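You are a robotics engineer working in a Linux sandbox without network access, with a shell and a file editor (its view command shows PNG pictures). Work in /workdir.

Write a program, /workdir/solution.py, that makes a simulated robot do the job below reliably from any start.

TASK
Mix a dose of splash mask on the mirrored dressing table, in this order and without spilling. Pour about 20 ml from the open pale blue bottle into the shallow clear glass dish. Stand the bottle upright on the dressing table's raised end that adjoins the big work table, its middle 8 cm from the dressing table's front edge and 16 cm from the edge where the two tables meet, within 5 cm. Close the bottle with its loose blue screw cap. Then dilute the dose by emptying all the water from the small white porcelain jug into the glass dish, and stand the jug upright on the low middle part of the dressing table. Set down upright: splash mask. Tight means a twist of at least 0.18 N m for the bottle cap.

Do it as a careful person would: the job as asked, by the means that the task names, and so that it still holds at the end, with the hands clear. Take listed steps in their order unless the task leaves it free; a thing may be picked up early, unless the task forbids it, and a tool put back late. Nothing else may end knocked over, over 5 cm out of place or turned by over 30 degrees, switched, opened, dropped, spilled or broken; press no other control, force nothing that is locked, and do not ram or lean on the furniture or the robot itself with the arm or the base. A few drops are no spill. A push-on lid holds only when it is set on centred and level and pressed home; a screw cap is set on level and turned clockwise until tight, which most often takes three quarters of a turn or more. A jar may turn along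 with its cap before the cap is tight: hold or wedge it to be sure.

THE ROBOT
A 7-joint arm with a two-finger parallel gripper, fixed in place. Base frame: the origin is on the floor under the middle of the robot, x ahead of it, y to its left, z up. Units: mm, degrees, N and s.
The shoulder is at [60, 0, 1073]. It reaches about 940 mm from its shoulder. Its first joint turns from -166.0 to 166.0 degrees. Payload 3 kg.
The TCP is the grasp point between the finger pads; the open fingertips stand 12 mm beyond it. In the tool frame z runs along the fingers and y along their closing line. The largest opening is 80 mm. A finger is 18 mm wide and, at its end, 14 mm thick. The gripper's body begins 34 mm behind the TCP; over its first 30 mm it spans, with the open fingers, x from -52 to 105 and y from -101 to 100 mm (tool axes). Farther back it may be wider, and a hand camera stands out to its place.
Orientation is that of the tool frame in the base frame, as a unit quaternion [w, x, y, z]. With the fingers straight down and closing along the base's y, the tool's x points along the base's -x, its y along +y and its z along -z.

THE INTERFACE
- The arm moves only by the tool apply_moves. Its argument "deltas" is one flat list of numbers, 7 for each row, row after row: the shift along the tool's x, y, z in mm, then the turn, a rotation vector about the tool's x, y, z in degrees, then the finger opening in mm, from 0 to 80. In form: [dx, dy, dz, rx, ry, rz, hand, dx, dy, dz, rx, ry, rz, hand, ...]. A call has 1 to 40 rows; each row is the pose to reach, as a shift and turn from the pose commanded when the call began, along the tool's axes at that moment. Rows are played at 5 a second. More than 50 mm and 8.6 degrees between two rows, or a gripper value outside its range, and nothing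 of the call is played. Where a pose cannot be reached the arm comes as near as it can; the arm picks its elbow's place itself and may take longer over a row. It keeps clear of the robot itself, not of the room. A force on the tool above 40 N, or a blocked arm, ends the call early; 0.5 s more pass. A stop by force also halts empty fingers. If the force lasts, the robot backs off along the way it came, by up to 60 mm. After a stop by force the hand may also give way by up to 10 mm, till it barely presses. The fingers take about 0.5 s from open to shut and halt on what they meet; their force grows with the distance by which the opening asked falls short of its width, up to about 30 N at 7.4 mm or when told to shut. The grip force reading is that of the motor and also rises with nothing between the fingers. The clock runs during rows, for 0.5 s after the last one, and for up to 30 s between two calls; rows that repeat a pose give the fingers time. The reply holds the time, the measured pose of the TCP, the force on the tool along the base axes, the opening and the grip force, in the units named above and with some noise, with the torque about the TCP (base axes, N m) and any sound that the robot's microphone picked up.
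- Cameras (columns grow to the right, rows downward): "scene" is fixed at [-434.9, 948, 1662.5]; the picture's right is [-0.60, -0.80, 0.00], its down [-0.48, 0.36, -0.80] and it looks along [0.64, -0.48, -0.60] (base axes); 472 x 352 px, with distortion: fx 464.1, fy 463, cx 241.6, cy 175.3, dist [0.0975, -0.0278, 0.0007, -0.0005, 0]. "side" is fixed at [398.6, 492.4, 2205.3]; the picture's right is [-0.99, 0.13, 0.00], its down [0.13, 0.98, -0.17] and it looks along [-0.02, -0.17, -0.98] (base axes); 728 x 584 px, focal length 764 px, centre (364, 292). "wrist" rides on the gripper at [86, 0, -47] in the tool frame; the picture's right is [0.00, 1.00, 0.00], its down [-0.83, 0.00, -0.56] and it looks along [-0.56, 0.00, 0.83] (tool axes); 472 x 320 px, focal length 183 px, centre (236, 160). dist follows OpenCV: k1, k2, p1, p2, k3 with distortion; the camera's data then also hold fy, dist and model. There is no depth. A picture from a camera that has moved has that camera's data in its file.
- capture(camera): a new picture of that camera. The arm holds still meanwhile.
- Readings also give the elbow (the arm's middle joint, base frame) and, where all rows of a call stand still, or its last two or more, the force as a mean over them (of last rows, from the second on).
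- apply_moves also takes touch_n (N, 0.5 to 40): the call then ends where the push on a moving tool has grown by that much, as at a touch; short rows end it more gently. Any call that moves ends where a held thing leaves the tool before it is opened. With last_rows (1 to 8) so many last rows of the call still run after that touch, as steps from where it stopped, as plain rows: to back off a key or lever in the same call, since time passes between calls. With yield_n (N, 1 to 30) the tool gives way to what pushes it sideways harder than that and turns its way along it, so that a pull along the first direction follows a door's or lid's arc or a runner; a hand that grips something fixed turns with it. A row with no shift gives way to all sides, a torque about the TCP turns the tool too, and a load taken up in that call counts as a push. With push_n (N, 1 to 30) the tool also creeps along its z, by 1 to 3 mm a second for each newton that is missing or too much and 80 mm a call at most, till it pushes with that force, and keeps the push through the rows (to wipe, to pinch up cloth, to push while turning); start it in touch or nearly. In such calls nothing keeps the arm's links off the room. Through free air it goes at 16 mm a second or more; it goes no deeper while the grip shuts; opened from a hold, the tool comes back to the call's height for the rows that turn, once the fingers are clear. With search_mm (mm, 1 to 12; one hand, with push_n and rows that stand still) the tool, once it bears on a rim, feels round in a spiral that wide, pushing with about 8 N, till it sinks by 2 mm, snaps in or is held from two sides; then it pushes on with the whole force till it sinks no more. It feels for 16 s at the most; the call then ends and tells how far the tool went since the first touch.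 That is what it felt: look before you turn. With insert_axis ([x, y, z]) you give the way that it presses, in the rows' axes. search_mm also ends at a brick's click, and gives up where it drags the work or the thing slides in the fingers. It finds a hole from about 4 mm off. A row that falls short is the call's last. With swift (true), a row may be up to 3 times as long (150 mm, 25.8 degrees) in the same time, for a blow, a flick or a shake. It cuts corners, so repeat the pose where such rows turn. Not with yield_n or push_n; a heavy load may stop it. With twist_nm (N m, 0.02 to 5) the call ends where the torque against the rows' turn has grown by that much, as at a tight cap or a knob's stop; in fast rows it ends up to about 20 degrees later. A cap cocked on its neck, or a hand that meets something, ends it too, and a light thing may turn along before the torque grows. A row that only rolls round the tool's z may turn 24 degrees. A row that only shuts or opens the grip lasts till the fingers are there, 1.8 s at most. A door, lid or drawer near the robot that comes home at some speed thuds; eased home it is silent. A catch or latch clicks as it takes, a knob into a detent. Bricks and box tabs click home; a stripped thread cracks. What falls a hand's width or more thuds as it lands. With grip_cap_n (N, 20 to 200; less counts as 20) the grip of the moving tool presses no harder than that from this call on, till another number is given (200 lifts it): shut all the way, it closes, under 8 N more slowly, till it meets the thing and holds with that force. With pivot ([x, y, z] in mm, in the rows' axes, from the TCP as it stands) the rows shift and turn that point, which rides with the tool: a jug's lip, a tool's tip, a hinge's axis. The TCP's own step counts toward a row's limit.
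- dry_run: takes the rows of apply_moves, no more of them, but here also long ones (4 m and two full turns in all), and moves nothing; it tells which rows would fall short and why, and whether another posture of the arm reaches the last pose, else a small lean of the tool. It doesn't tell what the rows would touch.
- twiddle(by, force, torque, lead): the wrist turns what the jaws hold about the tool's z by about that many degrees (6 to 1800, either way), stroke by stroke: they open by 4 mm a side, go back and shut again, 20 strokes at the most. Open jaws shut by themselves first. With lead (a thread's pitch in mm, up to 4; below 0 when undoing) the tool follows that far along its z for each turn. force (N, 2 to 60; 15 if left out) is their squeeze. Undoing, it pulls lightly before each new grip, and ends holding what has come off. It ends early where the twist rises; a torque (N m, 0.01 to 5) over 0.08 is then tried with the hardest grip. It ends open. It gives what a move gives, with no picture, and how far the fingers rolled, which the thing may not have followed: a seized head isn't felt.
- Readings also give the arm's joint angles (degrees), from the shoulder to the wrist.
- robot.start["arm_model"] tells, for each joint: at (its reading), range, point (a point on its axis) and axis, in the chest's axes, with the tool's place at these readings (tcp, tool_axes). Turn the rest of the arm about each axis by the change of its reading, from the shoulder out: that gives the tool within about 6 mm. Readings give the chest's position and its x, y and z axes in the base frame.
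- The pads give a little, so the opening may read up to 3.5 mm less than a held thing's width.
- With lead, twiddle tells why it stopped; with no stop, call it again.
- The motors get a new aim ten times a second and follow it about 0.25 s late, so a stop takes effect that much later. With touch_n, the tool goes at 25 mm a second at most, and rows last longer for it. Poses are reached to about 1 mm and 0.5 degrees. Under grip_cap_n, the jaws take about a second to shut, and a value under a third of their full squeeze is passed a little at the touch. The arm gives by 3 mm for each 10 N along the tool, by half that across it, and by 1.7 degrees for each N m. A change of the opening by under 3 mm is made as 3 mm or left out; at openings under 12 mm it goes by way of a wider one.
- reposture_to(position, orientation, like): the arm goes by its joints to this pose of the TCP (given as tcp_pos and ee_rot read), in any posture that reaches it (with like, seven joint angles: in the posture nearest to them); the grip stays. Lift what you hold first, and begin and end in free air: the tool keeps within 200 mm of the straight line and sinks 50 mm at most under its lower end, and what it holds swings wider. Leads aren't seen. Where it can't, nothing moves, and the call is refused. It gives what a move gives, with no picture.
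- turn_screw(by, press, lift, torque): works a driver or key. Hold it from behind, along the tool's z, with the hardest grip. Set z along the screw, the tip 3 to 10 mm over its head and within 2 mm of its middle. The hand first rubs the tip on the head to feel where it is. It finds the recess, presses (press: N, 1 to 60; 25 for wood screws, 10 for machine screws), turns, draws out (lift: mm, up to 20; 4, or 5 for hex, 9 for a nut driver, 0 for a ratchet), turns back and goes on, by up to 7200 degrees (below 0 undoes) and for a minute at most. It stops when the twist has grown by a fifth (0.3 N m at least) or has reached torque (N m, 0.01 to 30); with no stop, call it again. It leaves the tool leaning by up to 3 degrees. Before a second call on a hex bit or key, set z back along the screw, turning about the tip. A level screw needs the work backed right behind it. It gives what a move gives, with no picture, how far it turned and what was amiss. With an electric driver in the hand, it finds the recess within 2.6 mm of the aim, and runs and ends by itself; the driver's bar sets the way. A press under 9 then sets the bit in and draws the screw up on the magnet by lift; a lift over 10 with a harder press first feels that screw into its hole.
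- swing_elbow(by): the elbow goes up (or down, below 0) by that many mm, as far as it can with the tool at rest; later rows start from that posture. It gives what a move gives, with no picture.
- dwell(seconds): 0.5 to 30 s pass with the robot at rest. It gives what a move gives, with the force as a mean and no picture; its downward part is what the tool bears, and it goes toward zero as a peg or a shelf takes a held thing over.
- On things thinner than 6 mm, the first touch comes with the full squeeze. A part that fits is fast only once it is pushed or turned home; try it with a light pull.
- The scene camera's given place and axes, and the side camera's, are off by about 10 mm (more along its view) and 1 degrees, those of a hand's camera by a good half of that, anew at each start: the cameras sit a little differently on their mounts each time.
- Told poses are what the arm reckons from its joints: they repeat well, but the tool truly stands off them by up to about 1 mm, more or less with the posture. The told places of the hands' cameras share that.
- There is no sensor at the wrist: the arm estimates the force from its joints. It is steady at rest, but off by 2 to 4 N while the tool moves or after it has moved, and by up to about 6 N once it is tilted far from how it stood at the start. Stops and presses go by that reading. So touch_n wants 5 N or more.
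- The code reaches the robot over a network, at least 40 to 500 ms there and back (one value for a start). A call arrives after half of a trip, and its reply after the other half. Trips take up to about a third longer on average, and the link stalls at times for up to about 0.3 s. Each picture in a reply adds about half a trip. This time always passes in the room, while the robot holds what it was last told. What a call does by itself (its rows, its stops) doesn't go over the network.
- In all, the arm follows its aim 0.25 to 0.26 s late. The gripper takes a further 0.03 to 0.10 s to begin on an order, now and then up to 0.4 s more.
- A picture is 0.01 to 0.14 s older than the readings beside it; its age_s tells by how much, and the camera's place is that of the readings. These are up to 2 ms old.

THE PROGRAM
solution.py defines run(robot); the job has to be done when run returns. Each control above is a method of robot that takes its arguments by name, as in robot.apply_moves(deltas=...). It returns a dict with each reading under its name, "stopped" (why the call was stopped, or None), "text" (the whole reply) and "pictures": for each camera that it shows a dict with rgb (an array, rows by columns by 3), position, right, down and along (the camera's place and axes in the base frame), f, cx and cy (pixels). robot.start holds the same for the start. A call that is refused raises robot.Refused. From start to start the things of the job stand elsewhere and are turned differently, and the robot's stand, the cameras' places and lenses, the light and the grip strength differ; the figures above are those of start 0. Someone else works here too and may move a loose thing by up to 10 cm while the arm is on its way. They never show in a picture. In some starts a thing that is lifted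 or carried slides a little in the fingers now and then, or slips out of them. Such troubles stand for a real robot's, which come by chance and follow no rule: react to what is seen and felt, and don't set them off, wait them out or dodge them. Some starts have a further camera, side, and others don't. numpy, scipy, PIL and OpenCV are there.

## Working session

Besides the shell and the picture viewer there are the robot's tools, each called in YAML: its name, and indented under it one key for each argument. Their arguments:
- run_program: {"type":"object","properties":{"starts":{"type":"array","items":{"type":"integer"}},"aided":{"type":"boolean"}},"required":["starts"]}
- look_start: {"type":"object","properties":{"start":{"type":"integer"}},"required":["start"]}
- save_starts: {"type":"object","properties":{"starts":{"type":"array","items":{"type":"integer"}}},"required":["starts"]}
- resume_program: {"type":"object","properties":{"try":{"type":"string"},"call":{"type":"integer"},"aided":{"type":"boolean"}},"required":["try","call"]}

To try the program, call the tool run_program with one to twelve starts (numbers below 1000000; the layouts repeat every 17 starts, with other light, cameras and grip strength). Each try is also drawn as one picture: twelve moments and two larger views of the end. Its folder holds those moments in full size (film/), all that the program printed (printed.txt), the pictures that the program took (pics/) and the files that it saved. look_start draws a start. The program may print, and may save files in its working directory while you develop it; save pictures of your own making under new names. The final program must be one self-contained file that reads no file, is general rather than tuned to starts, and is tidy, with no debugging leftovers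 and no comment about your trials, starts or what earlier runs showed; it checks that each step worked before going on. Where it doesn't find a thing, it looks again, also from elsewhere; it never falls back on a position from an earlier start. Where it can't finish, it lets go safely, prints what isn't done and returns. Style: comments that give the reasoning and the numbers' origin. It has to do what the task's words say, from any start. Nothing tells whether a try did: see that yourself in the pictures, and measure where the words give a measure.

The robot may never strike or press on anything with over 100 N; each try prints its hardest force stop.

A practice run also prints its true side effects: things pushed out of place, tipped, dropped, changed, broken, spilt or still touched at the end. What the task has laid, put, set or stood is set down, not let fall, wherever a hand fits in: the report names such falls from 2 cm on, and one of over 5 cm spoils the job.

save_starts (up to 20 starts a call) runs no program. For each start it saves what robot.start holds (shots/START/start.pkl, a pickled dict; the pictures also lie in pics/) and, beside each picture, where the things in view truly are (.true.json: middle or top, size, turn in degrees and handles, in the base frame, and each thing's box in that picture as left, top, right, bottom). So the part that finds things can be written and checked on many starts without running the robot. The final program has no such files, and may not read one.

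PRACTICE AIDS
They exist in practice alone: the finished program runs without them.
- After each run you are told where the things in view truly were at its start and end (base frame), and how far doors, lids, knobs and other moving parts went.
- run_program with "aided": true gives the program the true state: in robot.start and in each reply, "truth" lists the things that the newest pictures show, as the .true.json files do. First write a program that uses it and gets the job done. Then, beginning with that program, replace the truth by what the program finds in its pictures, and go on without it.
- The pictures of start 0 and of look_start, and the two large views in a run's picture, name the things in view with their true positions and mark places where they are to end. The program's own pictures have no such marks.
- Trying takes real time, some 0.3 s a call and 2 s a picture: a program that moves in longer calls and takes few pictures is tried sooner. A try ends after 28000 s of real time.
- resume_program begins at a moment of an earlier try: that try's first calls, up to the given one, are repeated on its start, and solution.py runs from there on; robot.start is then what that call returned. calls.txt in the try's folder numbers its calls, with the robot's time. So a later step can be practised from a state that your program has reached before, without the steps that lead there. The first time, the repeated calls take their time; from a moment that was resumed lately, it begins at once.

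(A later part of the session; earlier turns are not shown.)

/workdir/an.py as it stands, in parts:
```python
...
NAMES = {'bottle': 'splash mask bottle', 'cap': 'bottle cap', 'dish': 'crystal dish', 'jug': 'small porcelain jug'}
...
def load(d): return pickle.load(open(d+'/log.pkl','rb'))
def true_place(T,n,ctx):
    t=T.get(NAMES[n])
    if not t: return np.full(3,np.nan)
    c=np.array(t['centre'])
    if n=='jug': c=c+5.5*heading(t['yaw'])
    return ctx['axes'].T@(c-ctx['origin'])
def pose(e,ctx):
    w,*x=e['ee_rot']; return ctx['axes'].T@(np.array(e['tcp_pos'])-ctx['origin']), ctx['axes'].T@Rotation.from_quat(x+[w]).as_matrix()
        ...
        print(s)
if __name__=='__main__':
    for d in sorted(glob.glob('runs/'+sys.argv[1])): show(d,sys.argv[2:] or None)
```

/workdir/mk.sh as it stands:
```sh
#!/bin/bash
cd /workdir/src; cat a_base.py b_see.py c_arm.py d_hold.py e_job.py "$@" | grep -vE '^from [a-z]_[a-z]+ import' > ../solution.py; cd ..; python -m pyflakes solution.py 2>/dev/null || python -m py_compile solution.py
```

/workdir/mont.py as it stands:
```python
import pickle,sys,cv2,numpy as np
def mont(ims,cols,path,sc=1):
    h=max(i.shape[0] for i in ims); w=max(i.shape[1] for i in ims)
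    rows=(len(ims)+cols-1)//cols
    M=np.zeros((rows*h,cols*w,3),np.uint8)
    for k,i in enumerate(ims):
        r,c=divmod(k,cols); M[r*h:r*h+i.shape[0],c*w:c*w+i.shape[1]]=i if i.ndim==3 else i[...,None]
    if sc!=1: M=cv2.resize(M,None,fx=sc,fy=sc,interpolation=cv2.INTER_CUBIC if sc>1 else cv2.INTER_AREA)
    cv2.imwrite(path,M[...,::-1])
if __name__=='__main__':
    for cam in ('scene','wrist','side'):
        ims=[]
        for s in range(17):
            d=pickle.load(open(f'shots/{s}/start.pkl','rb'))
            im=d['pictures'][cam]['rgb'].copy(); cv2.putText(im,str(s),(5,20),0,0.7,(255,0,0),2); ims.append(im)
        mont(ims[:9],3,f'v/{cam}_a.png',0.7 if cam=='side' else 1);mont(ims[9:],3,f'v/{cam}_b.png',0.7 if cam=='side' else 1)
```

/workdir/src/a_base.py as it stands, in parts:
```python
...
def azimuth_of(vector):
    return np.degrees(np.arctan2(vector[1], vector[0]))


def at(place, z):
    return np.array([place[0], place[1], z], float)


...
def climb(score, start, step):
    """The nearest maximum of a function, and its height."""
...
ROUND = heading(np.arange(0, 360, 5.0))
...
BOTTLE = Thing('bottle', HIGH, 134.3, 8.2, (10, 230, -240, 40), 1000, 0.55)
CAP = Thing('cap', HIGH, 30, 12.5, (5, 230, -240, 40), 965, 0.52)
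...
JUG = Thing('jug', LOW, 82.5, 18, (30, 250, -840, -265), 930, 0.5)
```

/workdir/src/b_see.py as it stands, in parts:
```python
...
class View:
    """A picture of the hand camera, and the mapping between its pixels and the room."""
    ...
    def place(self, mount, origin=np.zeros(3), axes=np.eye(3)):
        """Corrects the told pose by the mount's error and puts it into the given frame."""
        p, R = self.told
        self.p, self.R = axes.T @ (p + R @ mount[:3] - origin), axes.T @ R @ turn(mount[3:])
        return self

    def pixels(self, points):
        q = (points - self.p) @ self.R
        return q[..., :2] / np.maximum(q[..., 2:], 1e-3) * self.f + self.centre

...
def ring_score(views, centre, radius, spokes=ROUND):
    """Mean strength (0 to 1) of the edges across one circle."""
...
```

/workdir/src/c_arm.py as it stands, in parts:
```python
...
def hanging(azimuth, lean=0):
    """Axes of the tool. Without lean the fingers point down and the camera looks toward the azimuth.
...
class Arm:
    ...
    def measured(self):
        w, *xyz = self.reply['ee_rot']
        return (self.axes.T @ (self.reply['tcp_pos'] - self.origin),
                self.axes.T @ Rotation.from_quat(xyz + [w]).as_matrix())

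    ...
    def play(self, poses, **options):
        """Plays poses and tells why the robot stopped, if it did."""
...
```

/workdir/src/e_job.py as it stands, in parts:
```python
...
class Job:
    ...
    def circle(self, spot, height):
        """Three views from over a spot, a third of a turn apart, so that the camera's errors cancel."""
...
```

```bash
cd /workdir && cat > calls.py <<'E'
from an import *
d,a,b=sys.argv[1],int(sys.argv[2]),int(sys.argv[3])
st,L=load('runs/'+d); ctx=[e[4] for e in L if e[0]=='note'][0]
for e in L:
    if e[0]=='call' and a<=e[1]<=b:
        r=e[4]
        if 'tcp_pos' in r:
            p,R=pose(r,ctx); print(e[1],e[2][:5],list(e[3].values()) or '',r['clock'],p,'az %.1f lean %.1f roll %.1f'%((azimuth_of(R[:,1])-90+120)%360-120,np.degrees(np.arctan2(R[2,0],-R[2,2])),np.degrees(R[2,1])),'F',ctx['axes'].T@r['force'],'o',r['opening'],np.round(r['joint angles']).astype(int).tolist(),(r['stopped'] or '')[:20])
        elif len(sys.argv)>4: print(e[1],e[2])
E
python calls.py 020_start0 75 182
```

```text
75 apply  142.9 [ 75.  -66.9 965.3] az -70.4 lean 0.1 roll 0.3 F [ 0.8 -1.6  0. ] o 50.3 [68, 16, 12, 114, -4, 50, 108] 
76 apply  144.8 [ 74.3 -66.1 860. ] az -70.4 lean 0.1 roll -0.2 F [ 0.5 -0.9 -0.9] o 50.3 [72, 27, 8, 116, -6, 38, 109] 
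78 apply  147.3 [ 74.1 -66.1 819.4] az -70.4 lean 0.1 roll -0.2 F [-1.1 -1.   0. ] o 50.3 [72, 31, 8, 115, -7, 34, 110] 
79 apply  148.8 [ 74.9 -65.9 818.7] az -69.8 lean 0.1 roll 0.3 F [-0.8 -1.8  0.5] o 50.3 [72, 32, 7, 115, -7, 33, 110] 
80 apply  150.3 [ 75.4 -67.  818.6] az -70.4 lean 0.1 roll -0.2 F [-0.3 -0.6 -0.1] o 50.3 [72, 32, 8, 115, -7, 34, 110] 
81 apply  151.8 [ 74.  -65.9 819.7] az -69.8 lean -0.5 roll 0.2 F [-2.1 -1.4 -0.5] o 50.3 [73, 31, 7, 115, -8, 34, 110] 
82 apply  153.1 [ 74.  -65.9 819.7] az -69.8 lean -0.5 roll 0.2 F [-2.  -1.4 -0.5] o 24.8 [73, 31, 7, 115, -8, 34, 110] 
83 apply  154.4 [ 74.  -65.9 819.7] az -69.8 lean -0.5 roll 0.2 F [-2.  -1.5 -0.5] o 24.8 [73, 31, 7, 115, -8, 34, 110] 
85 apply  157.5 [ 75.1 -66.6 989.8] az -69.8 lean -0.4 roll -0.1 F [ 0.9 -1.   0. ] o 24.8 [70, 15, 10, 112, -3, 54, 107] 
87 apply  160.4 [  79.3 -160.6  999.9] az -48.8 lean 0.3 roll -0.0 F [ 1.1 -0.8 -0.8] o 24.8 [63, 6, 9, 122, -1, 52, 76] 
88 apply  161.9 [  79.3 -160.6  999.7] az -48.3 lean 0.3 roll -0.1 F [ 1.3 -1.1 -0.5] o 24.8 [63, 6, 9, 122, -1, 52, 76] 
90 apply  165.0 [  79.6 -160.3  999.9] az 71.9 lean -0.3 roll 0.0 F [ 0.8 -0.6  1.5] o 24.8 [54, 7, 17, 122, -2, 52, -44] 
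92 apply  167.9 [  79.8 -159.7  999.2] az 191.7 lean 0.0 roll 0.0 F [ 0.   0.  -0.6] o 24.8 [46, 7, 26, 121, -4, 52, -162] 
95 apply  174.1 [  79.6 -159.7  999.6] az 216.7 lean -0.0 roll -0.2 F [ 1.2 -0.8 -0.1] o 24.8 [50, 7, 22, 121, -3, 52, -188] 
96 apply  176.1 [  79.8 -160.9  957.6] az 217.0 lean 0.4 roll 0.1 F [-0.1 -0.9 -1. ] o 24.8 [50, 11, 22, 124, -6, 46, -187] 
97 apply  177.6 [  79.9 -160.9  957.5] az 216.5 lean -0.3 roll 0.3 F [-0.1 -1.1 -1.3] o 24.8 [50, 11, 22, 123, -6, 47, -186] 
98 apply  179.2 [  78.9 -161.1  958.7] az 216.5 lean -0.1 roll -0.1 F [ 0.1 -1.8 -0.6] o 24.8 [50, 11, 22, 124, -5, 47, -186] 
99 apply  180.8 [  79.5 -161.   958.3] az 216.5 lean -0.1 roll -0.1 F [-1.2 -2.5  0. ] o 24.8 [50, 11, 22, 124, -5, 47, -186] 
100 apply [6] 182.8 [  80.  -160.6  953.2] az 216.5 lean -0.1 roll -0.1 F [-1.7 -1.4  0.9] o 24.8 [50, 11, 22, 124, -6, 46, -186] stopped in row 5: th
101 apply  184.3 [  80.1 -161.   957.5] az 216.5 lean -0.1 roll -0.1 F [-1.9 -1.1 -0.4] o 24.8 [50, 11, 22, 123, -5, 47, -186] 
102 apply  185.8 [  79.9 -160.9  958.3] az 216.6 lean 0.3 roll 0.1 F [-1.1 -1.8  0. ] o 24.8 [50, 11, 22, 124, -6, 46, -186] 
103 apply  187.3 [  81.  -160.7  958.4] az 216.5 lean -0.1 roll -0.1 F [-0.5 -1.3  0.2] o 24.8 [50, 11, 22, 123, -5, 47, -186] 
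104 apply  188.8 [  81.  -161.6  957.5] az 216.5 lean -0.1 roll -0.1 F [-0.4 -1.1 -0.6] o 24.8 [50, 11, 22, 123, -6, 47, -186] 
105 apply [6] 190.8 [  81.  -161.8  953.2] az 216.5 lean 0.1 roll -0.1 F [-1.  -1.  -1.6] o 24.8 [50, 11, 22, 124, -6, 46, -186] stopped in row 5: th
106 apply  192.2 [  79.5 -159.3  957.7] az 217.0 lean 0.1 roll -0.1 F [ 0.4 -3.1 -1.3] o 24.8 [50, 11, 22, 124, -6, 46, -186] 
107 apply  193.7 [  79.9 -160.2  958.7] az 216.5 lean -0.1 roll 0.3 F [-0.2 -2.9 -1.1] o 24.8 [50, 11, 22, 123, -6, 47, -186] 
108 apply [6] 195.5 [  79.7 -159.8  953.1] az 216.5 lean -0.1 roll 0.3 F [-0.1 -2.1  1.3] o 24.8 [50, 11, 22, 124, -6, 46, -185] stopped in row 5: th
109 apply  197.0 [  79.3 -160.4  958.3] az 216.5 lean 0.1 roll -0.1 F [ 0.6 -1.5  0.1] o 24.8 [50, 11, 22, 124, -5, 46, -186] 
110 apply  198.5 [  79.3 -160.4  958.3] az 216.5 lean 0.1 roll -0.1 F [ 0.6 -1.5  0.1] o 24.8 [50, 11, 22, 124, -5, 46, -186] 
111 apply  200.0 [  78.  -159.8  957. ] az 216.5 lean 0.1 roll -0.1 F [ 1.  -1.3 -0.3] o 24.8 [50, 11, 22, 124, -5, 46, -186] 
112 apply  201.5 [  79.1 -159.6  958. ] az 216.5 lean 0.1 roll -0.1 F [ 0.9 -1.  -1. ] o 24.8 [50, 11, 22, 124, -5, 46, -186] 
113 apply [6] 203.5 [  79.8 -159.7  953.3] az 216.5 lean 0.1 roll -0.1 F [-0.2 -1.8  1. ] o 24.8 [50, 11, 22, 124, -6, 46, -186] stopped in row 5: th
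114 apply  205.0 [  78.2 -161.3  957.6] az 217.0 lean -0.2 roll 0.3 F [-0.2  0.8  0.2] o 24.8 [50, 11, 22, 124, -6, 47, -186] 
115 apply  206.5 [  78.2 -161.4  958.9] az 216.5 lean 0.1 roll -0.1 F [0.8 1.1 0.5] o 24.8 [49, 10, 22, 124, -5, 46, -186] 
116 apply  208.0 [  78.2 -160.6  957.7] az 216.5 lean 0.1 roll -0.1 F [ 1.1 -0.3  0.6] o 24.8 [49, 11, 22, 124, -5, 46, -186] 
117 apply  209.6 [  78.2 -160.6  957.7] az 216.5 lean 0.1 roll -0.1 F [ 1.1 -0.3  0.7] o 24.8 [49, 11, 22, 124, -5, 46, -186] 
118 apply [6] 211.6 [  78.4 -160.3  953.3] az 216.5 lean 0.1 roll -0.1 F [ 0.6 -0.1  2.5] o 24.8 [49, 11, 22, 124, -6, 46, -186] stopped in row 6: th
119 apply  213.2 [  78.7 -162.2  957.7] az 216.5 lean -0.2 roll 0.4 F [ 0.3 -2.4 -0.6] o 24.8 [49, 11, 22, 124, -6, 47, -186] 
120 apply  214.7 [  78.5 -162.6  958.8] az 216.5 lean 0.1 roll -0.1 F [ 0.9 -2.  -0.1] o 24.8 [49, 10, 23, 124, -5, 46, -186] 
121 apply  216.2 [  79.5 -161.1  957.4] az 216.5 lean 0.1 roll -0.1 F [ 0.4 -2.4  1.1] o 24.8 [49, 11, 23, 124, -6, 46, -186] 
122 apply  217.6 [  78.8 -162.1  957.7] az 217.0 lean 0.1 roll -0.1 F [ 0.6 -0.8  0.2] o 24.8 [49, 11, 23, 124, -6, 46, -187] 
123 apply [6] 219.7 [  79.2 -162.   953.2] az 217.0 lean 0.1 roll -0.1 F [-1.  -2.7  0.8] o 24.8 [49, 11, 23, 124, -6, 46, -186] stopped in row 6: th
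124 apply  221.2 [  80.  -162.1  958.1] az 216.5 lean 0.1 roll -0.1 F [-0.8 -3.2  0.8] o 24.8 [49, 11, 23, 124, -6, 46, -186] 
125 apply [6] 223.2 [  80.1 -161.6  953.4] az 216.5 lean 0.1 roll -0.1 F [-0.5 -1.8  2.8] o 24.8 [49, 11, 23, 124, -6, 46, -186] stopped in row 6: th
126 apply  224.8 [  81.4 -161.6  957.4] az 216.5 lean -0.2 roll 0.3 F [ 0.6 -2.1  1.3] o 24.8 [49, 11, 23, 123, -6, 47, -186] 
127 apply  226.3 [  81.2 -160.7  958.5] az 216.5 lean -0.0 roll -0.2 F [-0.2 -1.2  0. ] o 24.8 [49, 11, 23, 123, -6, 47, -186] 
128 apply  227.8 [  82.  -160.6  957.4] az 216.5 lean -0.0 roll -0.2 F [-1.  -1.4  0.7] o 24.8 [49, 11, 23, 123, -6, 47, -186] 
129 apply  229.2 [  81.4 -161.6  958.4] az 216.5 lean -0.0 roll -0.2 F [ 0.5 -1.5 -0.6] o 24.8 [49, 11, 23, 123, -6, 47, -186] 
130 apply [6] 231.1 [  81.1 -161.4  953.3] az 216.5 lean -0.0 roll -0.2 F [ 0.5 -1.1  0.6] o 24.8 [49, 12, 23, 124, -6, 46, -186] stopped in row 5: th
131 apply  232.6 [  81.9 -159.7  957.4] az 216.5 lean -0.2 roll 0.3 F [ 1.1 -1.6 -0.4] o 24.8 [49, 11, 23, 123, -6, 47, -185] 
132 apply  234.1 [  81.5 -159.9  958.4] az 217.1 lean -0.0 roll -0.2 F [ 0.9 -2.9 -0.3] o 24.8 [49, 11, 23, 123, -6, 47, -186] 
133 apply [6] 237.3 [  81.4 -159.5  940.6] az 217.0 lean -0.0 roll -0.2 F [ 0.1 -1.7  2.3] o 24.8 [49, 13, 23, 124, -7, 44, -186] stopped in row 12: t
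134 apply [10] 239.6 [  81.9 -160.7  939.7] az 136.6 lean 0.3 roll 0.0 F [-0.6 -2.1  8.2] o 24.8 [56, 12, 16, 124, -5, 44, -106] 
135 apply [10] 242.2 [  81.7 -160.6  938.5] az 56.7 lean 0.0 roll -0.2 F [-2.  -3.   8.8] o 24.8 [62, 12, 9, 124, -3, 44, -28] 
136 apply [10] 244.5 [  82.  -160.1  937.6] az -23.1 lean -0.2 roll 0.1 F [-0.2 -0.1  9. ] o 24.8 [69, 12, 2, 124, -1, 43, 50] 
137 apply  245.9 [  82.2 -160.   937.6] az -23.1 lean -0.2 roll 0.1 F [0.2 0.2 8.9] o 24.8 [69, 12, 2, 124, -1, 44, 50] 
138 apply  247.7 [  82.2 -160.3  937.6] az -23.1 lean -0.2 roll 0.1 F [ 2.3 -0.7 -1.4] o 44.9 [69, 12, 2, 124, -1, 44, 50] 
139 apply  249.0 [  82.2 -160.3  937.7] az -23.1 lean -0.2 roll 0.1 F [ 2.3 -0.7 -1.3] o 44.9 [69, 12, 2, 124, -1, 44, 50] 
140 apply  251.3 [  81.6 -160.1  933.3] az 129.8 lean 0.2 roll -0.2 F [-1.1 -1.2  1. ] o 44.9 [50, 14, 22, 124, -8, 43, -98] 
141 apply  253.2 [  81.2 -159.9  932.9] az 216.6 lean 0.0 roll 0.3 F [-1.9 -1.8 -0.5] o 44.9 [41, 15, 31, 124, -11, 44, -182] 
142 apply  254.4 [  81.2 -159.9  932.9] az 216.3 lean 0.0 roll 0.3 F [-1.8 -1.9 -0.4] o 24.8 [41, 15, 31, 124, -11, 44, -182] 
143 apply  255.8 [  81.2 -159.9  932.9] az 216.3 lean 0.0 roll 0.3 F [-1.8 -2.  -0.4] o 24.8 [41, 15, 31, 124, -11, 44, -182] 
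144 apply [10] 258.0 [  81.6 -159.3  931.7] az 136.6 lean 0.2 roll -0.3 F [-1.6 -1.8  8. ] o 24.8 [49, 14, 22, 124, -8, 43, -105] 
145 apply [10] 260.4 [  82.2 -159.9  931.4] az 56.5 lean -0.1 roll -0.5 F [-0.1 -4.2  9.2] o 24.8 [58, 13, 14, 124, -5, 43, -26] 
146 apply [10] 262.7 [  82.  -159.7  931.3] az -23.2 lean -0.4 roll -0.2 F [ 0.2 -2.5 10.7] o 24.8 [65, 13, 6, 124, -3, 43, 52] 
147 apply  264.1 [  82.  -159.9  931.3] az -23.4 lean -0.2 roll -0.0 F [ 0.4 -2.  10.5] o 24.8 [65, 13, 6, 124, -2, 43, 52] 
148 apply  265.9 [  81.9 -159.6  931.3] az -23.4 lean -0.3 roll -0.1 F [0.4 0.4 0. ] o 44.9 [65, 13, 6, 124, -2, 43, 52] 
149 apply  267.2 [  81.9 -159.6  931.4] az -23.4 lean -0.3 roll -0.1 F [ 0.4  0.5 -0.1] o 44.9 [65, 13, 6, 124, -2, 43, 52] 
150 apply  269.5 [  81.  -159.8  927.2] az 129.9 lean -0.1 roll -0.3 F [-0.2 -0.9 -0.4] o 44.9 [45, 15, 27, 124, -10, 43, -97] 
151 apply  271.4 [  81.6 -159.7  927. ] az 216.7 lean 0.5 roll -0.0 F [ 0.7 -2.1 -0.8] o 44.9 [35, 16, 37, 124, -14, 43, -180] 
152 apply  272.7 [  81.7 -160.   928.1] az 216.6 lean 0.5 roll -0.3 F [-1.8 -0.6  2.6] o 24.5 [35, 16, 37, 124, -14, 43, -180] 
153 apply  274.0 [  81.7 -160.   928.1] az 216.6 lean 0.5 roll -0.3 F [-1.8 -0.4  2.7] o 24.5 [34, 16, 37, 124, -14, 43, -180] 
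154 apply  275.2 [  81.8 -159.9  927.1] az 216.5 lean 0.4 roll 0.2 F [-1.8 -1.6  1.6] o 44.5 [35, 16, 37, 124, -15, 43, -180] 
155 apply  276.5 [  81.8 -159.9  927.2] az 216.5 lean 0.4 roll 0.2 F [-1.8 -1.6  1.6] o 44.5 [35, 16, 37, 124, -15, 43, -180] 
156 apply  278.0 [  81.6 -160.   926.1] az 216.5 lean 0.4 roll 0.2 F [-0.8 -1.   0.8] o 44.5 [35, 17, 37, 124, -15, 43, -180] 
157 apply  279.4 [  81.7 -159.5  928.1] az 216.7 lean 0.3 roll -0.0 F [-0.4 -2.7  5.8] o 24.5 [35, 16, 37, 124, -14, 43, -180] 
158 apply  280.6 [  81.7 -159.5  928.1] az 216.7 lean 0.3 roll -0.0 F [-0.3 -2.6  5.6] o 24.5 [35, 16, 37, 124, -14, 43, -180] 
159 apply  282.1 [  81.7 -159.4  928.1] az 216.7 lean 0.3 roll -0.0 F [-0.3 -2.6  5.6] o 24.5 [35, 16, 37, 124, -14, 43, -180] 
160 apply  283.2 [  81.9 -159.2  928. ] az 216.7 lean 0.4 roll 0.1 F [-2.3 -3.3 22.7] o 24.5 [35, 17, 37, 124, -15, 43, -180] 
161 apply  284.7 [  82.2 -159.3  928. ] az 216.7 lean 0.5 roll -0.0 F [-2.3 -2.7 22.4] o 24.5 [35, 17, 37, 124, -14, 43, -180] 
162 apply  285.7 [  83.1 -159.1  928. ] az 216.9 lean 0.6 roll -0.1 F [-4.6 -4.4 37. ] o 24.5 [35, 17, 37, 124, -15, 43, -180] 
163 apply  287.2 [  82.9 -158.9  927.9] az 216.7 lean 0.8 roll -0.1 F [-3.9 -4.  36.9] o 24.5 [35, 17, 37, 124, -15, 43, -180] 
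164 apply  289.2 [  84.5 -157.2  927.8] az 202.1 lean 1.2 roll -0.6 F [-3.2 -0.2 36.2] o 24.5 [37, 16, 35, 124, -13, 42, -166] 
166 apply  291.3 [  84.6 -157.1  927.8] az 201.7 lean 1.1 roll -0.4 F [-1.1  1.3 35.6] o 24.5 [37, 16, 35, 124, -14, 42, -166] 
167 apply  292.4 [  84.4 -156.9  927.8] az 201.7 lean 1.2 roll -0.3 F [ 0.2  1.9 34.9] o 24.5 [37, 16, 35, 124, -14, 42, -166] 
168 apply  294.0 [  84.5 -157.   927.8] az 201.6 lean 1.2 roll -0.4 F [ 0.3  1.8 34.9] o 24.5 [37, 16, 35, 124, -14, 42, -166] 
169 apply  295.0 [  84.4 -156.9  927.8] az 201.6 lean 1.2 roll -0.3 F [ 0.1  1.3 37. ] o 24.5 [37, 16, 35, 124, -14, 42, -166] 
170 apply  296.5 [  84.4 -156.9  927.8] az 201.6 lean 1.2 roll -0.3 F [ 0.1  1.1 37.1] o 24.5 [37, 16, 35, 124, -14, 42, -166] 
171 apply  298.7 [  85.4 -158.3  927.8] az 187.0 lean 1.4 roll -0.2 F [ 1.4 -1.1 37.2] o 24.5 [39, 16, 33, 124, -13, 42, -151] 
173 apply  300.8 [  85.3 -158.2  927.8] az 186.7 lean 1.3 roll -0.3 F [ 1.3 -0.8 36.8] o 24.5 [39, 16, 33, 124, -13, 42, -151] 
174 apply  302.9 [  85.6 -159.2  927.7] az 172.0 lean 1.3 roll -0.5 F [ 2.3 -1.1 35.4] o 24.5 [41, 16, 31, 124, -12, 42, -137] 
176 apply  305.0 [  85.8 -159.   927.6] az 171.6 lean 1.2 roll -0.4 F [ 1.  -3.  35.7] o 24.5 [41, 16, 31, 124, -12, 42, -137] 
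177 apply  306.2 [  85.6 -158.9  927.6] az 171.6 lean 1.3 roll -0.5 F [ 2.1 -3.5 37.1] o 24.5 [41, 16, 31, 124, -12, 42, -136] 
178 apply  307.7 [  85.6 -158.9  927.6] az 171.6 lean 1.2 roll -0.4 F [ 1.9 -3.4 37.3] o 24.5 [41, 16, 31, 124, -12, 42, -136] 
179 apply  309.8 [  85.7 -159.1  927.6] az 156.9 lean 1.3 roll -0.6 F [ 2.8 -3.7 37.6] o 24.5 [43, 15, 28, 124, -12, 42, -122] 
181 apply  312.1 [  82.1 -160.1  928. ] az 156.6 lean 0.3 roll -0.5 F [ 2.6 -0.8  2.6] o 24.5 [43, 15, 29, 124, -10, 42, -123] 
182 apply  313.4 [  81.  -160.2  926.8] az 156.6 lean -0.1 roll -0.2 F [ 0.9 -0.3  0.6] o 52.7 [43, 15, 29, 124, -10, 43, -123] 
```

```bash
cd /workdir && cat > q3.py <<'E'
from an import *
d,a,b=sys.argv[1],int(sys.argv[2]),int(sys.argv[3])
st,L=load('runs/'+d); ctx=[e[4] for e in L if e[0]=='note'][0]
for e in L:
    if e[0]=='call' and a<=e[1]<=b and 'tcp_pos' in e[4] and ('touch_n' in e[3] or 'push_n' in e[3] or len(sys.argv)>4):
        r=e[4]; T=r['truth']
        print(e[1],r['tcp_pos'],[(T[NAMES[k]]['centre'],T[NAMES[k]]['yaw'],T[NAMES[k]]['tilt']) for k in ('bottle','cap') if NAMES[k] in T])
E
python q3.py 020_start0 95 146; python q3.py 020_start0 80 99 1;  python q3.py 020_start4 95 146; python - <<'E'
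import pickle
st,L=pickle.load(open('/workdir/runs/020_start0/log.pkl','rb'))
for e in L:
    if e[0]=='call' and e[1] in (100,134,136): print(e[4]['text'][-700:]); print()
E
```

```text
100 [239.1, 529.9, 953.2] [([239.0, 530.0, 867.0], 84.0, 0), ([239.0, 529.0, 949.0], 151.0, 1)]
105 [240.6, 529.8, 953.2] [([239.0, 530.0, 867.0], 84.0, 0), ([240.0, 529.0, 949.0], 151.0, 1)]
108 [238.3, 530.3, 953.1] [([239.0, 530.0, 867.0], 84.0, 0), ([238.0, 529.0, 949.0], 151.0, 0)]
113 [238.3, 530.4, 953.3] [([239.0, 530.0, 867.0], 84.0, 0), ([238.0, 529.0, 949.0], 151.0, 1)]
118 [237.7, 529.0, 953.3] [([239.0, 530.0, 867.0], 84.0, 0), ([238.0, 528.0, 949.0], 151.0, 1)]
123 [239.5, 528.4, 953.2] [([239.0, 530.0, 867.0], 84.0, 0), ([239.0, 527.0, 949.0], 152.0, 1)]
125 [239.9, 529.3, 953.4] [([239.0, 530.0, 867.0], 84.0, 0), ([240.0, 528.0, 949.0], 151.0, 1)]
130 [240.4, 530.2, 953.3] [([239.0, 530.0, 867.0], 84.0, 0), ([240.0, 529.0, 949.0], 151.0, 1)]
133 [239.3, 531.7, 940.6] [([239.0, 531.0, 867.0], 84.0, 0), ([239.0, 531.0, 936.0], 152.0, 1)]
134 [240.5, 531.2, 939.7] [([240.0, 532.0, 867.0], 77.0, 1), ([239.0, 531.0, 935.0], 72.0, 1)]
135 [240.3, 531.2, 938.5] [([240.0, 532.0, 867.0], 77.0, 0), ([240.0, 533.0, 934.0], -8.0, 0)]
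136 [240.1, 531.7, 937.6] [([241.0, 532.0, 867.0], 76.0, 0), ([241.0, 532.0, 933.0], -88.0, 0)]
144 [239.3, 532.0, 931.7] [([240.0, 532.0, 867.0], 75.0, 0), ([240.0, 532.0, 933.0], -168.0, 0)]
145 [240.1, 532.0, 931.4] [([240.0, 531.0, 867.0], 21.0, 0), ([240.0, 531.0, 932.0], 112.0, 0)]
146 [239.9, 532.0, 931.3] [([239.0, 532.0, 867.0], -59.0, 0), ([239.0, 532.0, 932.0], 32.0, 0)]
80 [169.9, 593.2, 818.6] [([239.0, 530.0, 867.0], 84.0, 0), ([170.0, 594.0, 815.0], -135.0, 0)]
81 [168.2, 593.0, 819.7] [([239.0, 530.0, 867.0], 84.0, 0), ([170.0, 594.0, 815.0], -135.0, 0)]
82 [168.2, 593.0, 819.7] [([239.0, 530.0, 867.0], 84.0, 0), ([169.0, 593.0, 815.0], -135.0, 0)]
83 [168.2, 593.0, 819.7] [([239.0, 530.0, 867.0], 84.0, 0), ([169.0, 593.0, 815.0], -135.0, 0)]
85 [169.4, 593.3, 989.8] [([239.0, 530.0, 867.0], 84.0, 0), ([170.0, 593.0, 985.0], -135.0, 1)]
87 [238.6, 529.5, 999.9] [([239.0, 530.0, 867.0], 84.0, 0), ([239.0, 529.0, 995.0], -114.0, 1)]
88 [238.6, 529.5, 999.7] [([239.0, 530.0, 867.0], 84.0, 0), ([239.0, 529.0, 995.0], -113.0, 1)]
90 [238.6, 529.9, 999.9] [([239.0, 530.0, 867.0], 84.0, 0), ([238.0, 531.0, 995.0], 7.0, 1)]
92 [238.3, 530.4, 999.2] [([239.0, 530.0, 867.0], 84.0, 0), ([238.0, 530.0, 995.0], 126.0, 1)]
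95 [238.2, 530.3, 999.6] [([239.0, 530.0, 867.0], 84.0, 0), ([238.0, 529.0, 995.0], 151.0, 1)]
96 [239.2, 529.6, 957.6] [([239.0, 530.0, 867.0], 84.0, 0), ([239.0, 529.0, 953.0], 152.0, 1)]
97 [239.2, 529.7, 957.5] [([239.0, 530.0, 867.0], 84.0, 0), ([239.0, 529.0, 953.0], 151.0, 0)]
98 [238.7, 528.8, 958.7] [([239.0, 530.0, 867.0], 84.0, 0), ([238.0, 528.0, 954.0], 151.0, 1)]
99 [239.0, 529.3, 958.3] [([239.0, 530.0, 867.0], 84.0, 0), ([239.0, 528.0, 954.0], 151.0, 1)]
100 [645.9, 258.8, 939.4] [([645.0, 259.0, 867.0], -165.0, 0), ([645.0, 259.0, 936.0], 108.0, 0)]
101 [646.7, 257.2, 938.8] [([646.0, 257.0, 867.0], -172.0, 0), ([646.0, 258.0, 935.0], 28.0, 0)]
102 [647.0, 257.9, 937.7] [([647.0, 258.0, 867.0], -175.0, 0), ([647.0, 259.0, 934.0], -52.0, 0)]
103 [646.5, 258.0, 936.7] [([647.0, 258.0, 867.0], -177.0, 0), ([647.0, 258.0, 934.0], -132.0, 0)]
111 [646.9, 258.8, 931.9] [([647.0, 259.0, 867.0], 178.0, 0), ([647.0, 259.0, 933.0], 147.0, 0)]
112 [646.9, 258.6, 931.5] [([647.0, 258.0, 867.0], 131.0, 0), ([646.0, 258.0, 932.0], 67.0, 0)]
113 [647.4, 258.2, 931.5] [([646.0, 259.0, 867.0], 51.0, 0), ([647.0, 259.0, 932.0], -13.0, 0)]
clock: 182.8
tcp_pos: [239.1, 529.9, 953.2]
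ee_rot: [0.0, 0.759, 0.651, -0.001]
force: [-0.2, -2.2, 0.9]
ft_torque: [0.18, -0.17, 0.0]
opening: 24.8
grasp_force: 30.1
joint angles: [49.9, 11.3, 21.8, 123.6, -5.7, 46.1, -186.0]
elbow: [124.9, 124.9, 1368.1]
joints allow a turn about the tool's z of: [310.0, -20.0]
chest position: [0.2, 0.1, 1073.0]
chest axes: [[1.0, 0.0, 0.0], [0.0, 1.0, 0.0], [0.0, 0.0, 1.0]]
stopped in row 5: the force on the tool changed by as much as was asked; the commanded pose now lies on the row's line, as far along as the tool got

clock: 239.6
tcp_pos: [240.5, 531.2, 939.7]
ee_rot: [0.0, 1.0, 0.012, 0.003]
force: [1.0, -1.9, 8.2]
ft_torque: [-0.21, 0.0, 0.06]
opening: 24.8
grasp_force: 30.3
joint angles: [55.7, 12.5, 15.8, 123.8, -5.2, 44.1, -106.5]
elbow: [123.9, 133.1, 1363.8]
joints allow a turn about the tool's z of: [230.0, -130.0]
chest position: [0.2, -0.1, 1073.0]
chest axes: [[1.0, 0.0, 0.0], [0.0, 1.0, 0.0002], [0.0, -0.0002, 1.0]]

clock: 244.5
tcp_pos: [240.1, 531.7, 937.6]
ee_rot: [0.002, -0.188, 0.982, 0.001]
force: [-0.1, -0.2, 9.0]
ft_torque: [-0.55, 0.01, 0.08]
opening: 24.8
grasp_force: 29.5
joint angles: [69.1, 12.2, 2.3, 124.1, -0.9, 43.4, 50.2]
elbow: [110.0, 139.1, 1363.9]
joints allow a turn about the tool's z of: [70.0, -290.0]
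chest position: [0.1, -0.2, 1073.0]
chest axes: [[1.0, 0.0, 0.0001], [0.0, 1.0, 0.0003], [-0.0001, -0.0003, 1.0]]
```

```bash
cd /workdir && cat >> an.py <<'E'
def views_of(L,nums,ctx=None):
    if ctx is None: ctx=[e[4] for e in L if e[0]=='note'][-1]
    return [View(e[4]['picture']).place(ctx['mount'],ctx['origin'],ctx['axes']) for e in L if e[0]=='call' and e[1] in nums and 'picture' in e[4]]
E
python - <<'E'
import re
s=open('/workdir/an.py').read()
i=s.index("if __name__"); j=s.index("def views_of")
open('/workdir/an.py','w').write(s[:i]+s[j:]+s[i:j])
E
cat > q4.py <<'E'
from an import *
from mont import mont
np.set_printoptions(precision=2)
ims=[]
for d in ('020_start0','020_start4'):
    st,L=load('runs/'+d); N=[e for e in L if e[0]=='note']
    print(d,[e[4]['mount'] for e in N if e[2]=='fine'])
    for e in N:
        if e[2]=='fine' and e[3][0]!='dish':
            th={'bottle':BOTTLE,'cap':CAP,'jug':JUG}[e[3][0]]; ctx=e[4]
            V=views_of(L,range(e[1]-4,e[1]+1),ctx); tp=true_place(ctx['T'],th.name,ctx)
            x,s=climb(lambda x: ring_score(V,x,th.radius),at(e[3][1],th.top),1)
            y,s2=climb(lambda x: ring_score(V,x[:3],x[3]),[*x,th.radius],.5)
            print(th.name,'err',(x-at(tp,th.top)),'%.2f'%s,'free r',y[:3]-at(tp,th.top),y[3].round(2),'%.2f'%s2,[ (climb(lambda q: ring_score([v],at(q,x[2]),th.radius),x[:2],.5)[0]-x[:2]) for v in V])
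            if th is BOTTLE and e[1]>80:
                for v in V:
                    im=cv2.resize(v.rgb,None,fx=4,fy=4,interpolation=cv2.INTER_CUBIC)
                    for u in v.pixels(x+th.radius*ROUND[::3]): cv2.circle(im,tuple(((u+.5)*4-.5).round().astype(int)),1,(255,0,0),-1)
                    ims.append(im[560:1060,720:1170])
mont(ims,3,'v/a.png')
E
python q4.py
```

```text
020_start0 [array([ 2.04, -5.27, -5.39, -0.38, -0.8 , -0.04]), array([ 1.75, -5.39, -5.25, -0.39, -0.79, -0.03]), array([ 1.7 , -5.39, -5.26, -0.39, -0.78, -0.04]), array([ 1.98, -5.41, -5.21, -0.39, -0.8 , -0.03]), array([ 1.98, -5.41, -5.21, -0.39, -0.8 , -0.03]), array([ 1.98, -5.41, -5.21, -0.39, -0.8 , -0.03])]
bottle err [-1.06 -0.49  1.  ] 0.79 free r [-0.86 -0.65  1.24] 8.01 0.79 [array([0.1 , 0.46]), array([-0.56,  0.01]), array([-0.  , -0.18])]
cap err [-1.25  0.22  0.  ] 0.67 free r [-1.32  0.15  0.18] 12.14 0.68 [array([-0.17, -0.33]), array([ 0.48, -0.04]), array([-0.33, -0.22])]
bottle err [-1.01 -0.81 -0.03] 0.81 free r [-0.89 -0.78  0.24] 7.68 0.85 [array([ 0.01, -0.2 ]), array([-0.07,  0.39]), array([ 0.19, -0.08])]
jug err [-1.67 -0.51  1.28] 0.71 free r [-1.64 -0.52  1.26] 17.96 0.71 [array([ 0.11, -0.14]), array([0.07, 0.09]), array([0., 0.])]
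020_start4 [array([ 0.44,  0.97, -1.64,  0.76,  0.19,  0.05]), array([ 0.32,  1.04, -1.64,  0.77,  0.21,  0.05]), array([ 0.36,  0.96, -1.35,  0.77,  0.21,  0.05]), array([ 0.4 ,  0.92, -1.19,  0.77,  0.21,  0.05]), array([ 0.4 ,  0.92, -1.19,  0.77,  0.21,  0.05]), array([ 0.4 ,  0.92, -1.19,  0.77,  0.21,  0.05])]
bottle err [ 1.37 -0.43 -0.04] 0.80 free r [ 1.47 -0.41  0.28] 7.51 0.85 [array([ 0.14, -0.06]), array([-0.07, -0.03]), array([-0.06,  0.02])]
cap err [ 1.46 -0.05 -0.17] 0.66 free r [ 1.36 -0.13 -0.3 ] 12.29 0.66 [array([-0.31, -0.58]), array([ 0.34, -0.12]), array([-0.19,  0.09])]
bottle err [ 0.8  -0.74 -0.1 ] 0.78 free r [ 0.88 -0.63  0.2 ] 7.47 0.84 [array([0.05, 0.07]), array([-0.17,  0.31]), array([ 0.12, -0.19])]
jug err [ 0.64 -0.25  1.66] 0.66 free r [ 0.76 -0.19  1.5 ] 17.8 0.66 [array([1.42, 0.39]), array([-0.6 ,  0.57]), array([-0.03, -0.01])]
```

View /workdir/v/a.png

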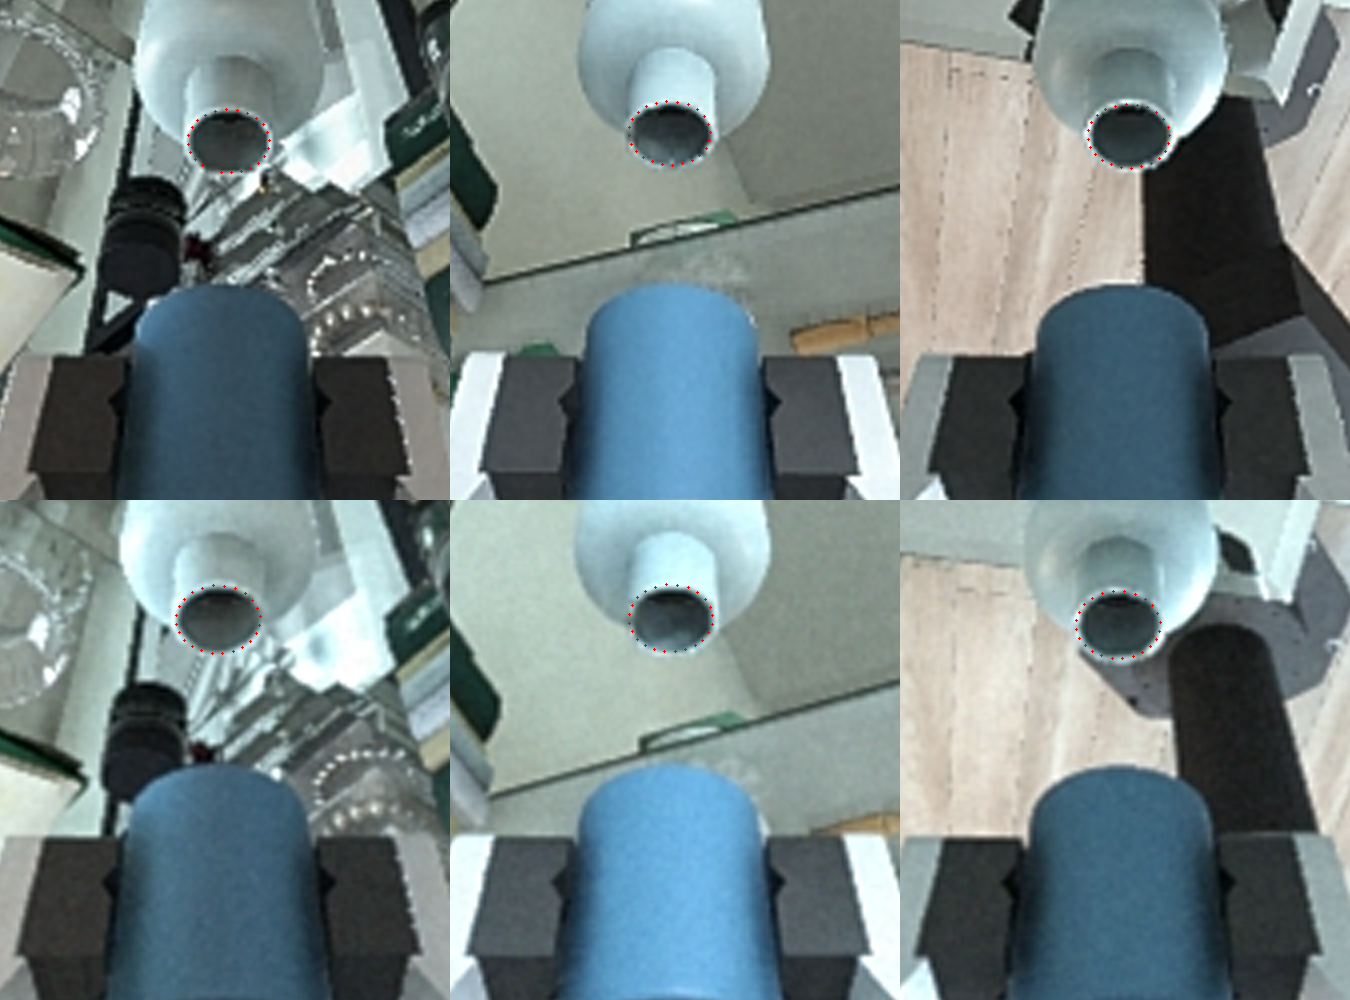

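```bash
cd /workdir && cat > q5.py <<'E'
from an import *
np.set_printoptions(precision=2)
for d in ('020_start0',):
    st,L=load('runs/'+d); last=None
    for e in L:
        if e[0]!='call': continue
        r=e[4]
        if 'tcp_pos' in r: last=r
        if 'picture' in r and 20<e[1]<100:
            w,*x=last['ee_rot']; R=Rotation.from_quat(x+[w]).as_matrix(); v=View(r['picture'])
            if e[1]==22: print({k:x for k,x in r['picture'].items() if k!='rgb'}, r['text'])
            C=np.array([[0,1,0],[-.83,0,-.56],[-.56,0,.83]]).T; C/=np.linalg.norm(C,axis=0)
            print(e[1],R.T@(v.p-last['tcp_pos']),Rotation.from_matrix(R.T@v.R@C.T).as_rotvec(degrees=True), v.p-last['tcp_pos']-R@[86,0,-47])
E
python q5.py
```

```text
23 [ 84.43   0.12 -48.26] [-0.02 -0.14  0.19] [-1.08 -1.13  1.26]
25 [ 86.51   0.64 -48.04] [-0.08 -0.14 -0.11] [-0.53 -0.63  1.04]
27 [ 86.29  -1.32 -47.95] [ 0.07 -0.24 -0.08] [-0.69 -1.17  0.94]
30 [ 86.11  -1.13 -47.61] [ 0.02 -0.24 -0.02] [-0.34 -1.08  0.61]
32 [ 86.54   1.37 -47.87] [ 0.01 -0.21  0.23] [-1.12 -0.94  0.88]
34 [ 84.46  -0.1  -47.82] [-0.07 -0.28  0.18] [-1.1  -1.08  0.82]
36 [ 86.01   1.24 -48.25] [ 0.05 -0.3   0.03] [-0.76 -1.56  0.34]
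38 [ 85.88   0.83 -48.6 ] [-0.11 -0.24  0.01] [-1.23 -1.28  0.3 ]
43 [ 85.97   0.54 -48.28] [-0.03 -0.22 -0.03] [-1.02 -0.9   0.3 ]
45 [ 86.05   0.69 -48.13] [-0.08 -0.3  -0.03] [-0.82 -0.99  0.34]
47 [ 86.28   0.62 -48.63] [-0.08 -0.21  0.03] [-1.24 -1.06  0.69]
49 [ 85.19   0.91 -47.71] [-0.03 -0.29 -0.02] [-1.04 -0.9   0.3 ]
50 [ 85.28   0.91 -47.67] [-0.04 -0.29 -0.02] [-0.94 -0.9   0.3 ]
52 [ 85.41   0.98 -47.85] [ 0.03 -0.28  0.06] [-0.78 -0.97  0.69]
55 [ 85.35   1.2  -47.6 ] [-0.01 -0.28  0.03] [-0.71 -1.2   0.53]
57 [ 85.35   0.93 -47.8 ] [ 0.01 -0.25  0.05] [-0.81 -0.93  0.63]
59 [ 86.32   1.39 -48.34] [-0.09 -0.25  0.03] [-1.22 -1.38  0.65]
62 [ 86.16   1.09 -48.26] [-0.1  -0.21 -0.02] [-1.18 -1.08  0.48]
70 [ 84.5   -0.01 -47.75] [ 0.02 -0.31  0.23] [-0.66 -1.35  0.74]
72 [ 86.59   0.87 -47.91] [-0.07 -0.24 -0.14] [-0.39 -0.98  0.9 ]
74 [ 86.56  -1.24 -48.13] [ 0.06 -0.17 -0.04] [-0.46 -1.29  1.12]
77 [ 85.9   -1.62 -48.3 ] [-0.03 -0.13 -0.05] [-0.61 -1.5   1.31]
84 [ 85.85  -1.31 -48.01] [ 0.07 -0.11  0.03] [-0.43 -1.25  1.  ]
86 [ 85.69  -1.28 -47.87] [ 0.09 -0.17 -0.  ] [-0.27 -1.28  0.88]
89 [ 86.46  -1.65 -47.88] [-0.07 -0.27  0.01] [-0.55 -1.61  0.89]
91 [ 86.41   1.55 -48.18] [ 0.03 -0.12  0.2 ] [-1.19 -1.06  1.18]
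93 [ 84.42   0.67 -48.1 ] [ 0.02 -0.25  0.12] [-0.31 -1.68  1.1 ]
94 [ 84.43  -0.05 -48.2 ] [ 0.03 -0.26 -0.27] [-0.91 -1.28  1.2 ]
```

```bash
cd /workdir && cat > src/x_step.py <<'E'

def DEV(robot):
    job = Job(robot); arm = job.arm; arm.hand = 0
    arm.R = hanging(arm.azimuth); p0 = arm.p.copy()
    out = []
    def to(d, n=1):
        arm.play([(p0 + d, arm.R)] * n); p, R = arm.measured(); out.append(np.r_[d, p - p0 - d, arm.reply['joint angles']])
    for ax in np.eye(3):
        for k in list(range(1, 9)) + list(range(7, -1, -1)): to(ax * 0.3 * k)
    for k in range(6):
        to(np.array([0, 0, 6.])); to(np.array([0, 0, 0.]))
    for k in range(4):
        to(np.array([0, 0, 0.]), 5)
    pickle.dump(out, open('out.pkl', 'wb'))
E
./mk.sh z_dev.py x_step.py
```

```text
(no output)
```

resume_program:
  try: "020_start0"
  call: 95

```text
start 0: the program ran to its end; ended at 248 s after 64 calls; force stops 0; side effects: splash bottle/cap is still touched; picture: runs/021_start0/film.png
truly, at the start (base frame, mm): splash mask bottle middle [354.0, 571.0, 867.0], turned 102.0 degrees; crystal dish middle [334.0, 422.0, 770.0], turned 141.0 degrees; dressing table book end top [212.0, 566.0, 800.0], turned -135.0 degrees; small porcelain jug middle [662.0, 83.0, 795.0], turned 124.0 degrees; dressing table top top [594.0, 340.0, 754.0], turned -135.0 degrees; torn mask sachet middle [470.0, 336.0, 758.0], its own corners [[565.0, 340.0, 757.0], [480.0, 431.0, 757.0], [377.0, 334.0, 760.0], [461.0, 242.0, 759.0]], 100% lying open; torn-off sachet strip middle [580.0, 278.0, 754.0], its own corners [[599.0, 326.0, 754.0], [538.0, 239.0, 754.0], [553.0, 221.0, 754.0], [624.0, 323.0, 754.0]], 100% lying open; used backing paper middle [490.0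, 351.0, 763.0], its own corners [[416.0, 335.0, 764.0], [425.0, 347.0, 764.0], [518.0, 306.0, 765.0], [509.0, 294.0, 761.0]], 58% lying open; flower stopper middle [583.0, 465.0, 851.0], turned -83.0 degrees; jar lid middle [451.0, 467.0, 774.0], turned -45.0 degrees; floss case lid middle [524.0, 477.0, 783.0], turned to -0.0 degrees (shut 0.0, open 115.0); black jar middle [451.0, 467.0, 766.0], turned -45.0 degrees; perfume bottle middle [584.0, 468.0, 795.0], turned -83.0 degrees; gold beaded ring middle [515.0, 532.0, 837.0], turned -135.0 degrees
truly, at the end (base frame, mm): splash mask bottle middle [239.0, 530.0, 867.0], turned 84.0 degrees; crystal dish middle [334.0, 422.0, 770.0], turned 141.0 degrees; dressing table book end top [212.0, 566.0, 800.0], turned -135.0 degrees; small porcelain jug middle [662.0, 83.0, 795.0], turned 124.0 degrees; dressing table top top [594.0, 340.0, 754.0], turned -135.0 degrees; bottle cap middle [238.0, 529.0, 996.0], turned 152.0 degrees; jar lid middle [316.0, 625.0, 829.0], turned -45.0 degrees; small glass jar middle [316.0, 625.0, 816.0], turned -45.0 degrees; book cover middle [387.0, 726.0, 886.0], turned to -0.0 degrees (shut 0.0, open 175.0); black hardback book middle [387.0, 725.0, 878.0], turned -135.0 degrees; green hardback book middle [376.0, 735.0, 852.0], turned -135.0 degrees; jar lid middle [124.0, 746.0, 839.0], turned -45.0 degrees; gold bead bracelet middle [485.0, 588.0, 839.0], turned -95.0 degrees; beige paperback book middle [376.0, 736.0, 825.0], turned -135.0 degrees; clay mask jar middle [124.0, 746.0, 821.0], turned -45.0 degrees; white paperback book middle [371.0, 734.0, 809.0], turned -134.0 degrees
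truly, parts that move: floss case lid turns from 0 (shut) to 115 (open) degrees: -0 at the start, -0 to -0 on the way, -0 at the end; dressing table top right drawer slides from 0 (shut) to 273 (open) mm: 0 at the start, 0 to 0 on the way, 0 at the end; dressing table wide drawer slides from 0 (shut) to 257 (open) mm: 0 at the start, 0 to 0 on the way, 0 at the end; book cover turns from 0 (shut) to 175 (open) degrees: -0 at the start, -0 to -0 on the way, -0 at the end; dressing table top left drawer slides from 0 (shut) to 273 (open) mm: 0 at the start, 0 to 0 on the way, 0 at the end; jewelry box top drawer slides from 0 (shut) to 95 (open) mm: 0 at the start, 0 to 0 on the way, 0 at the end
```

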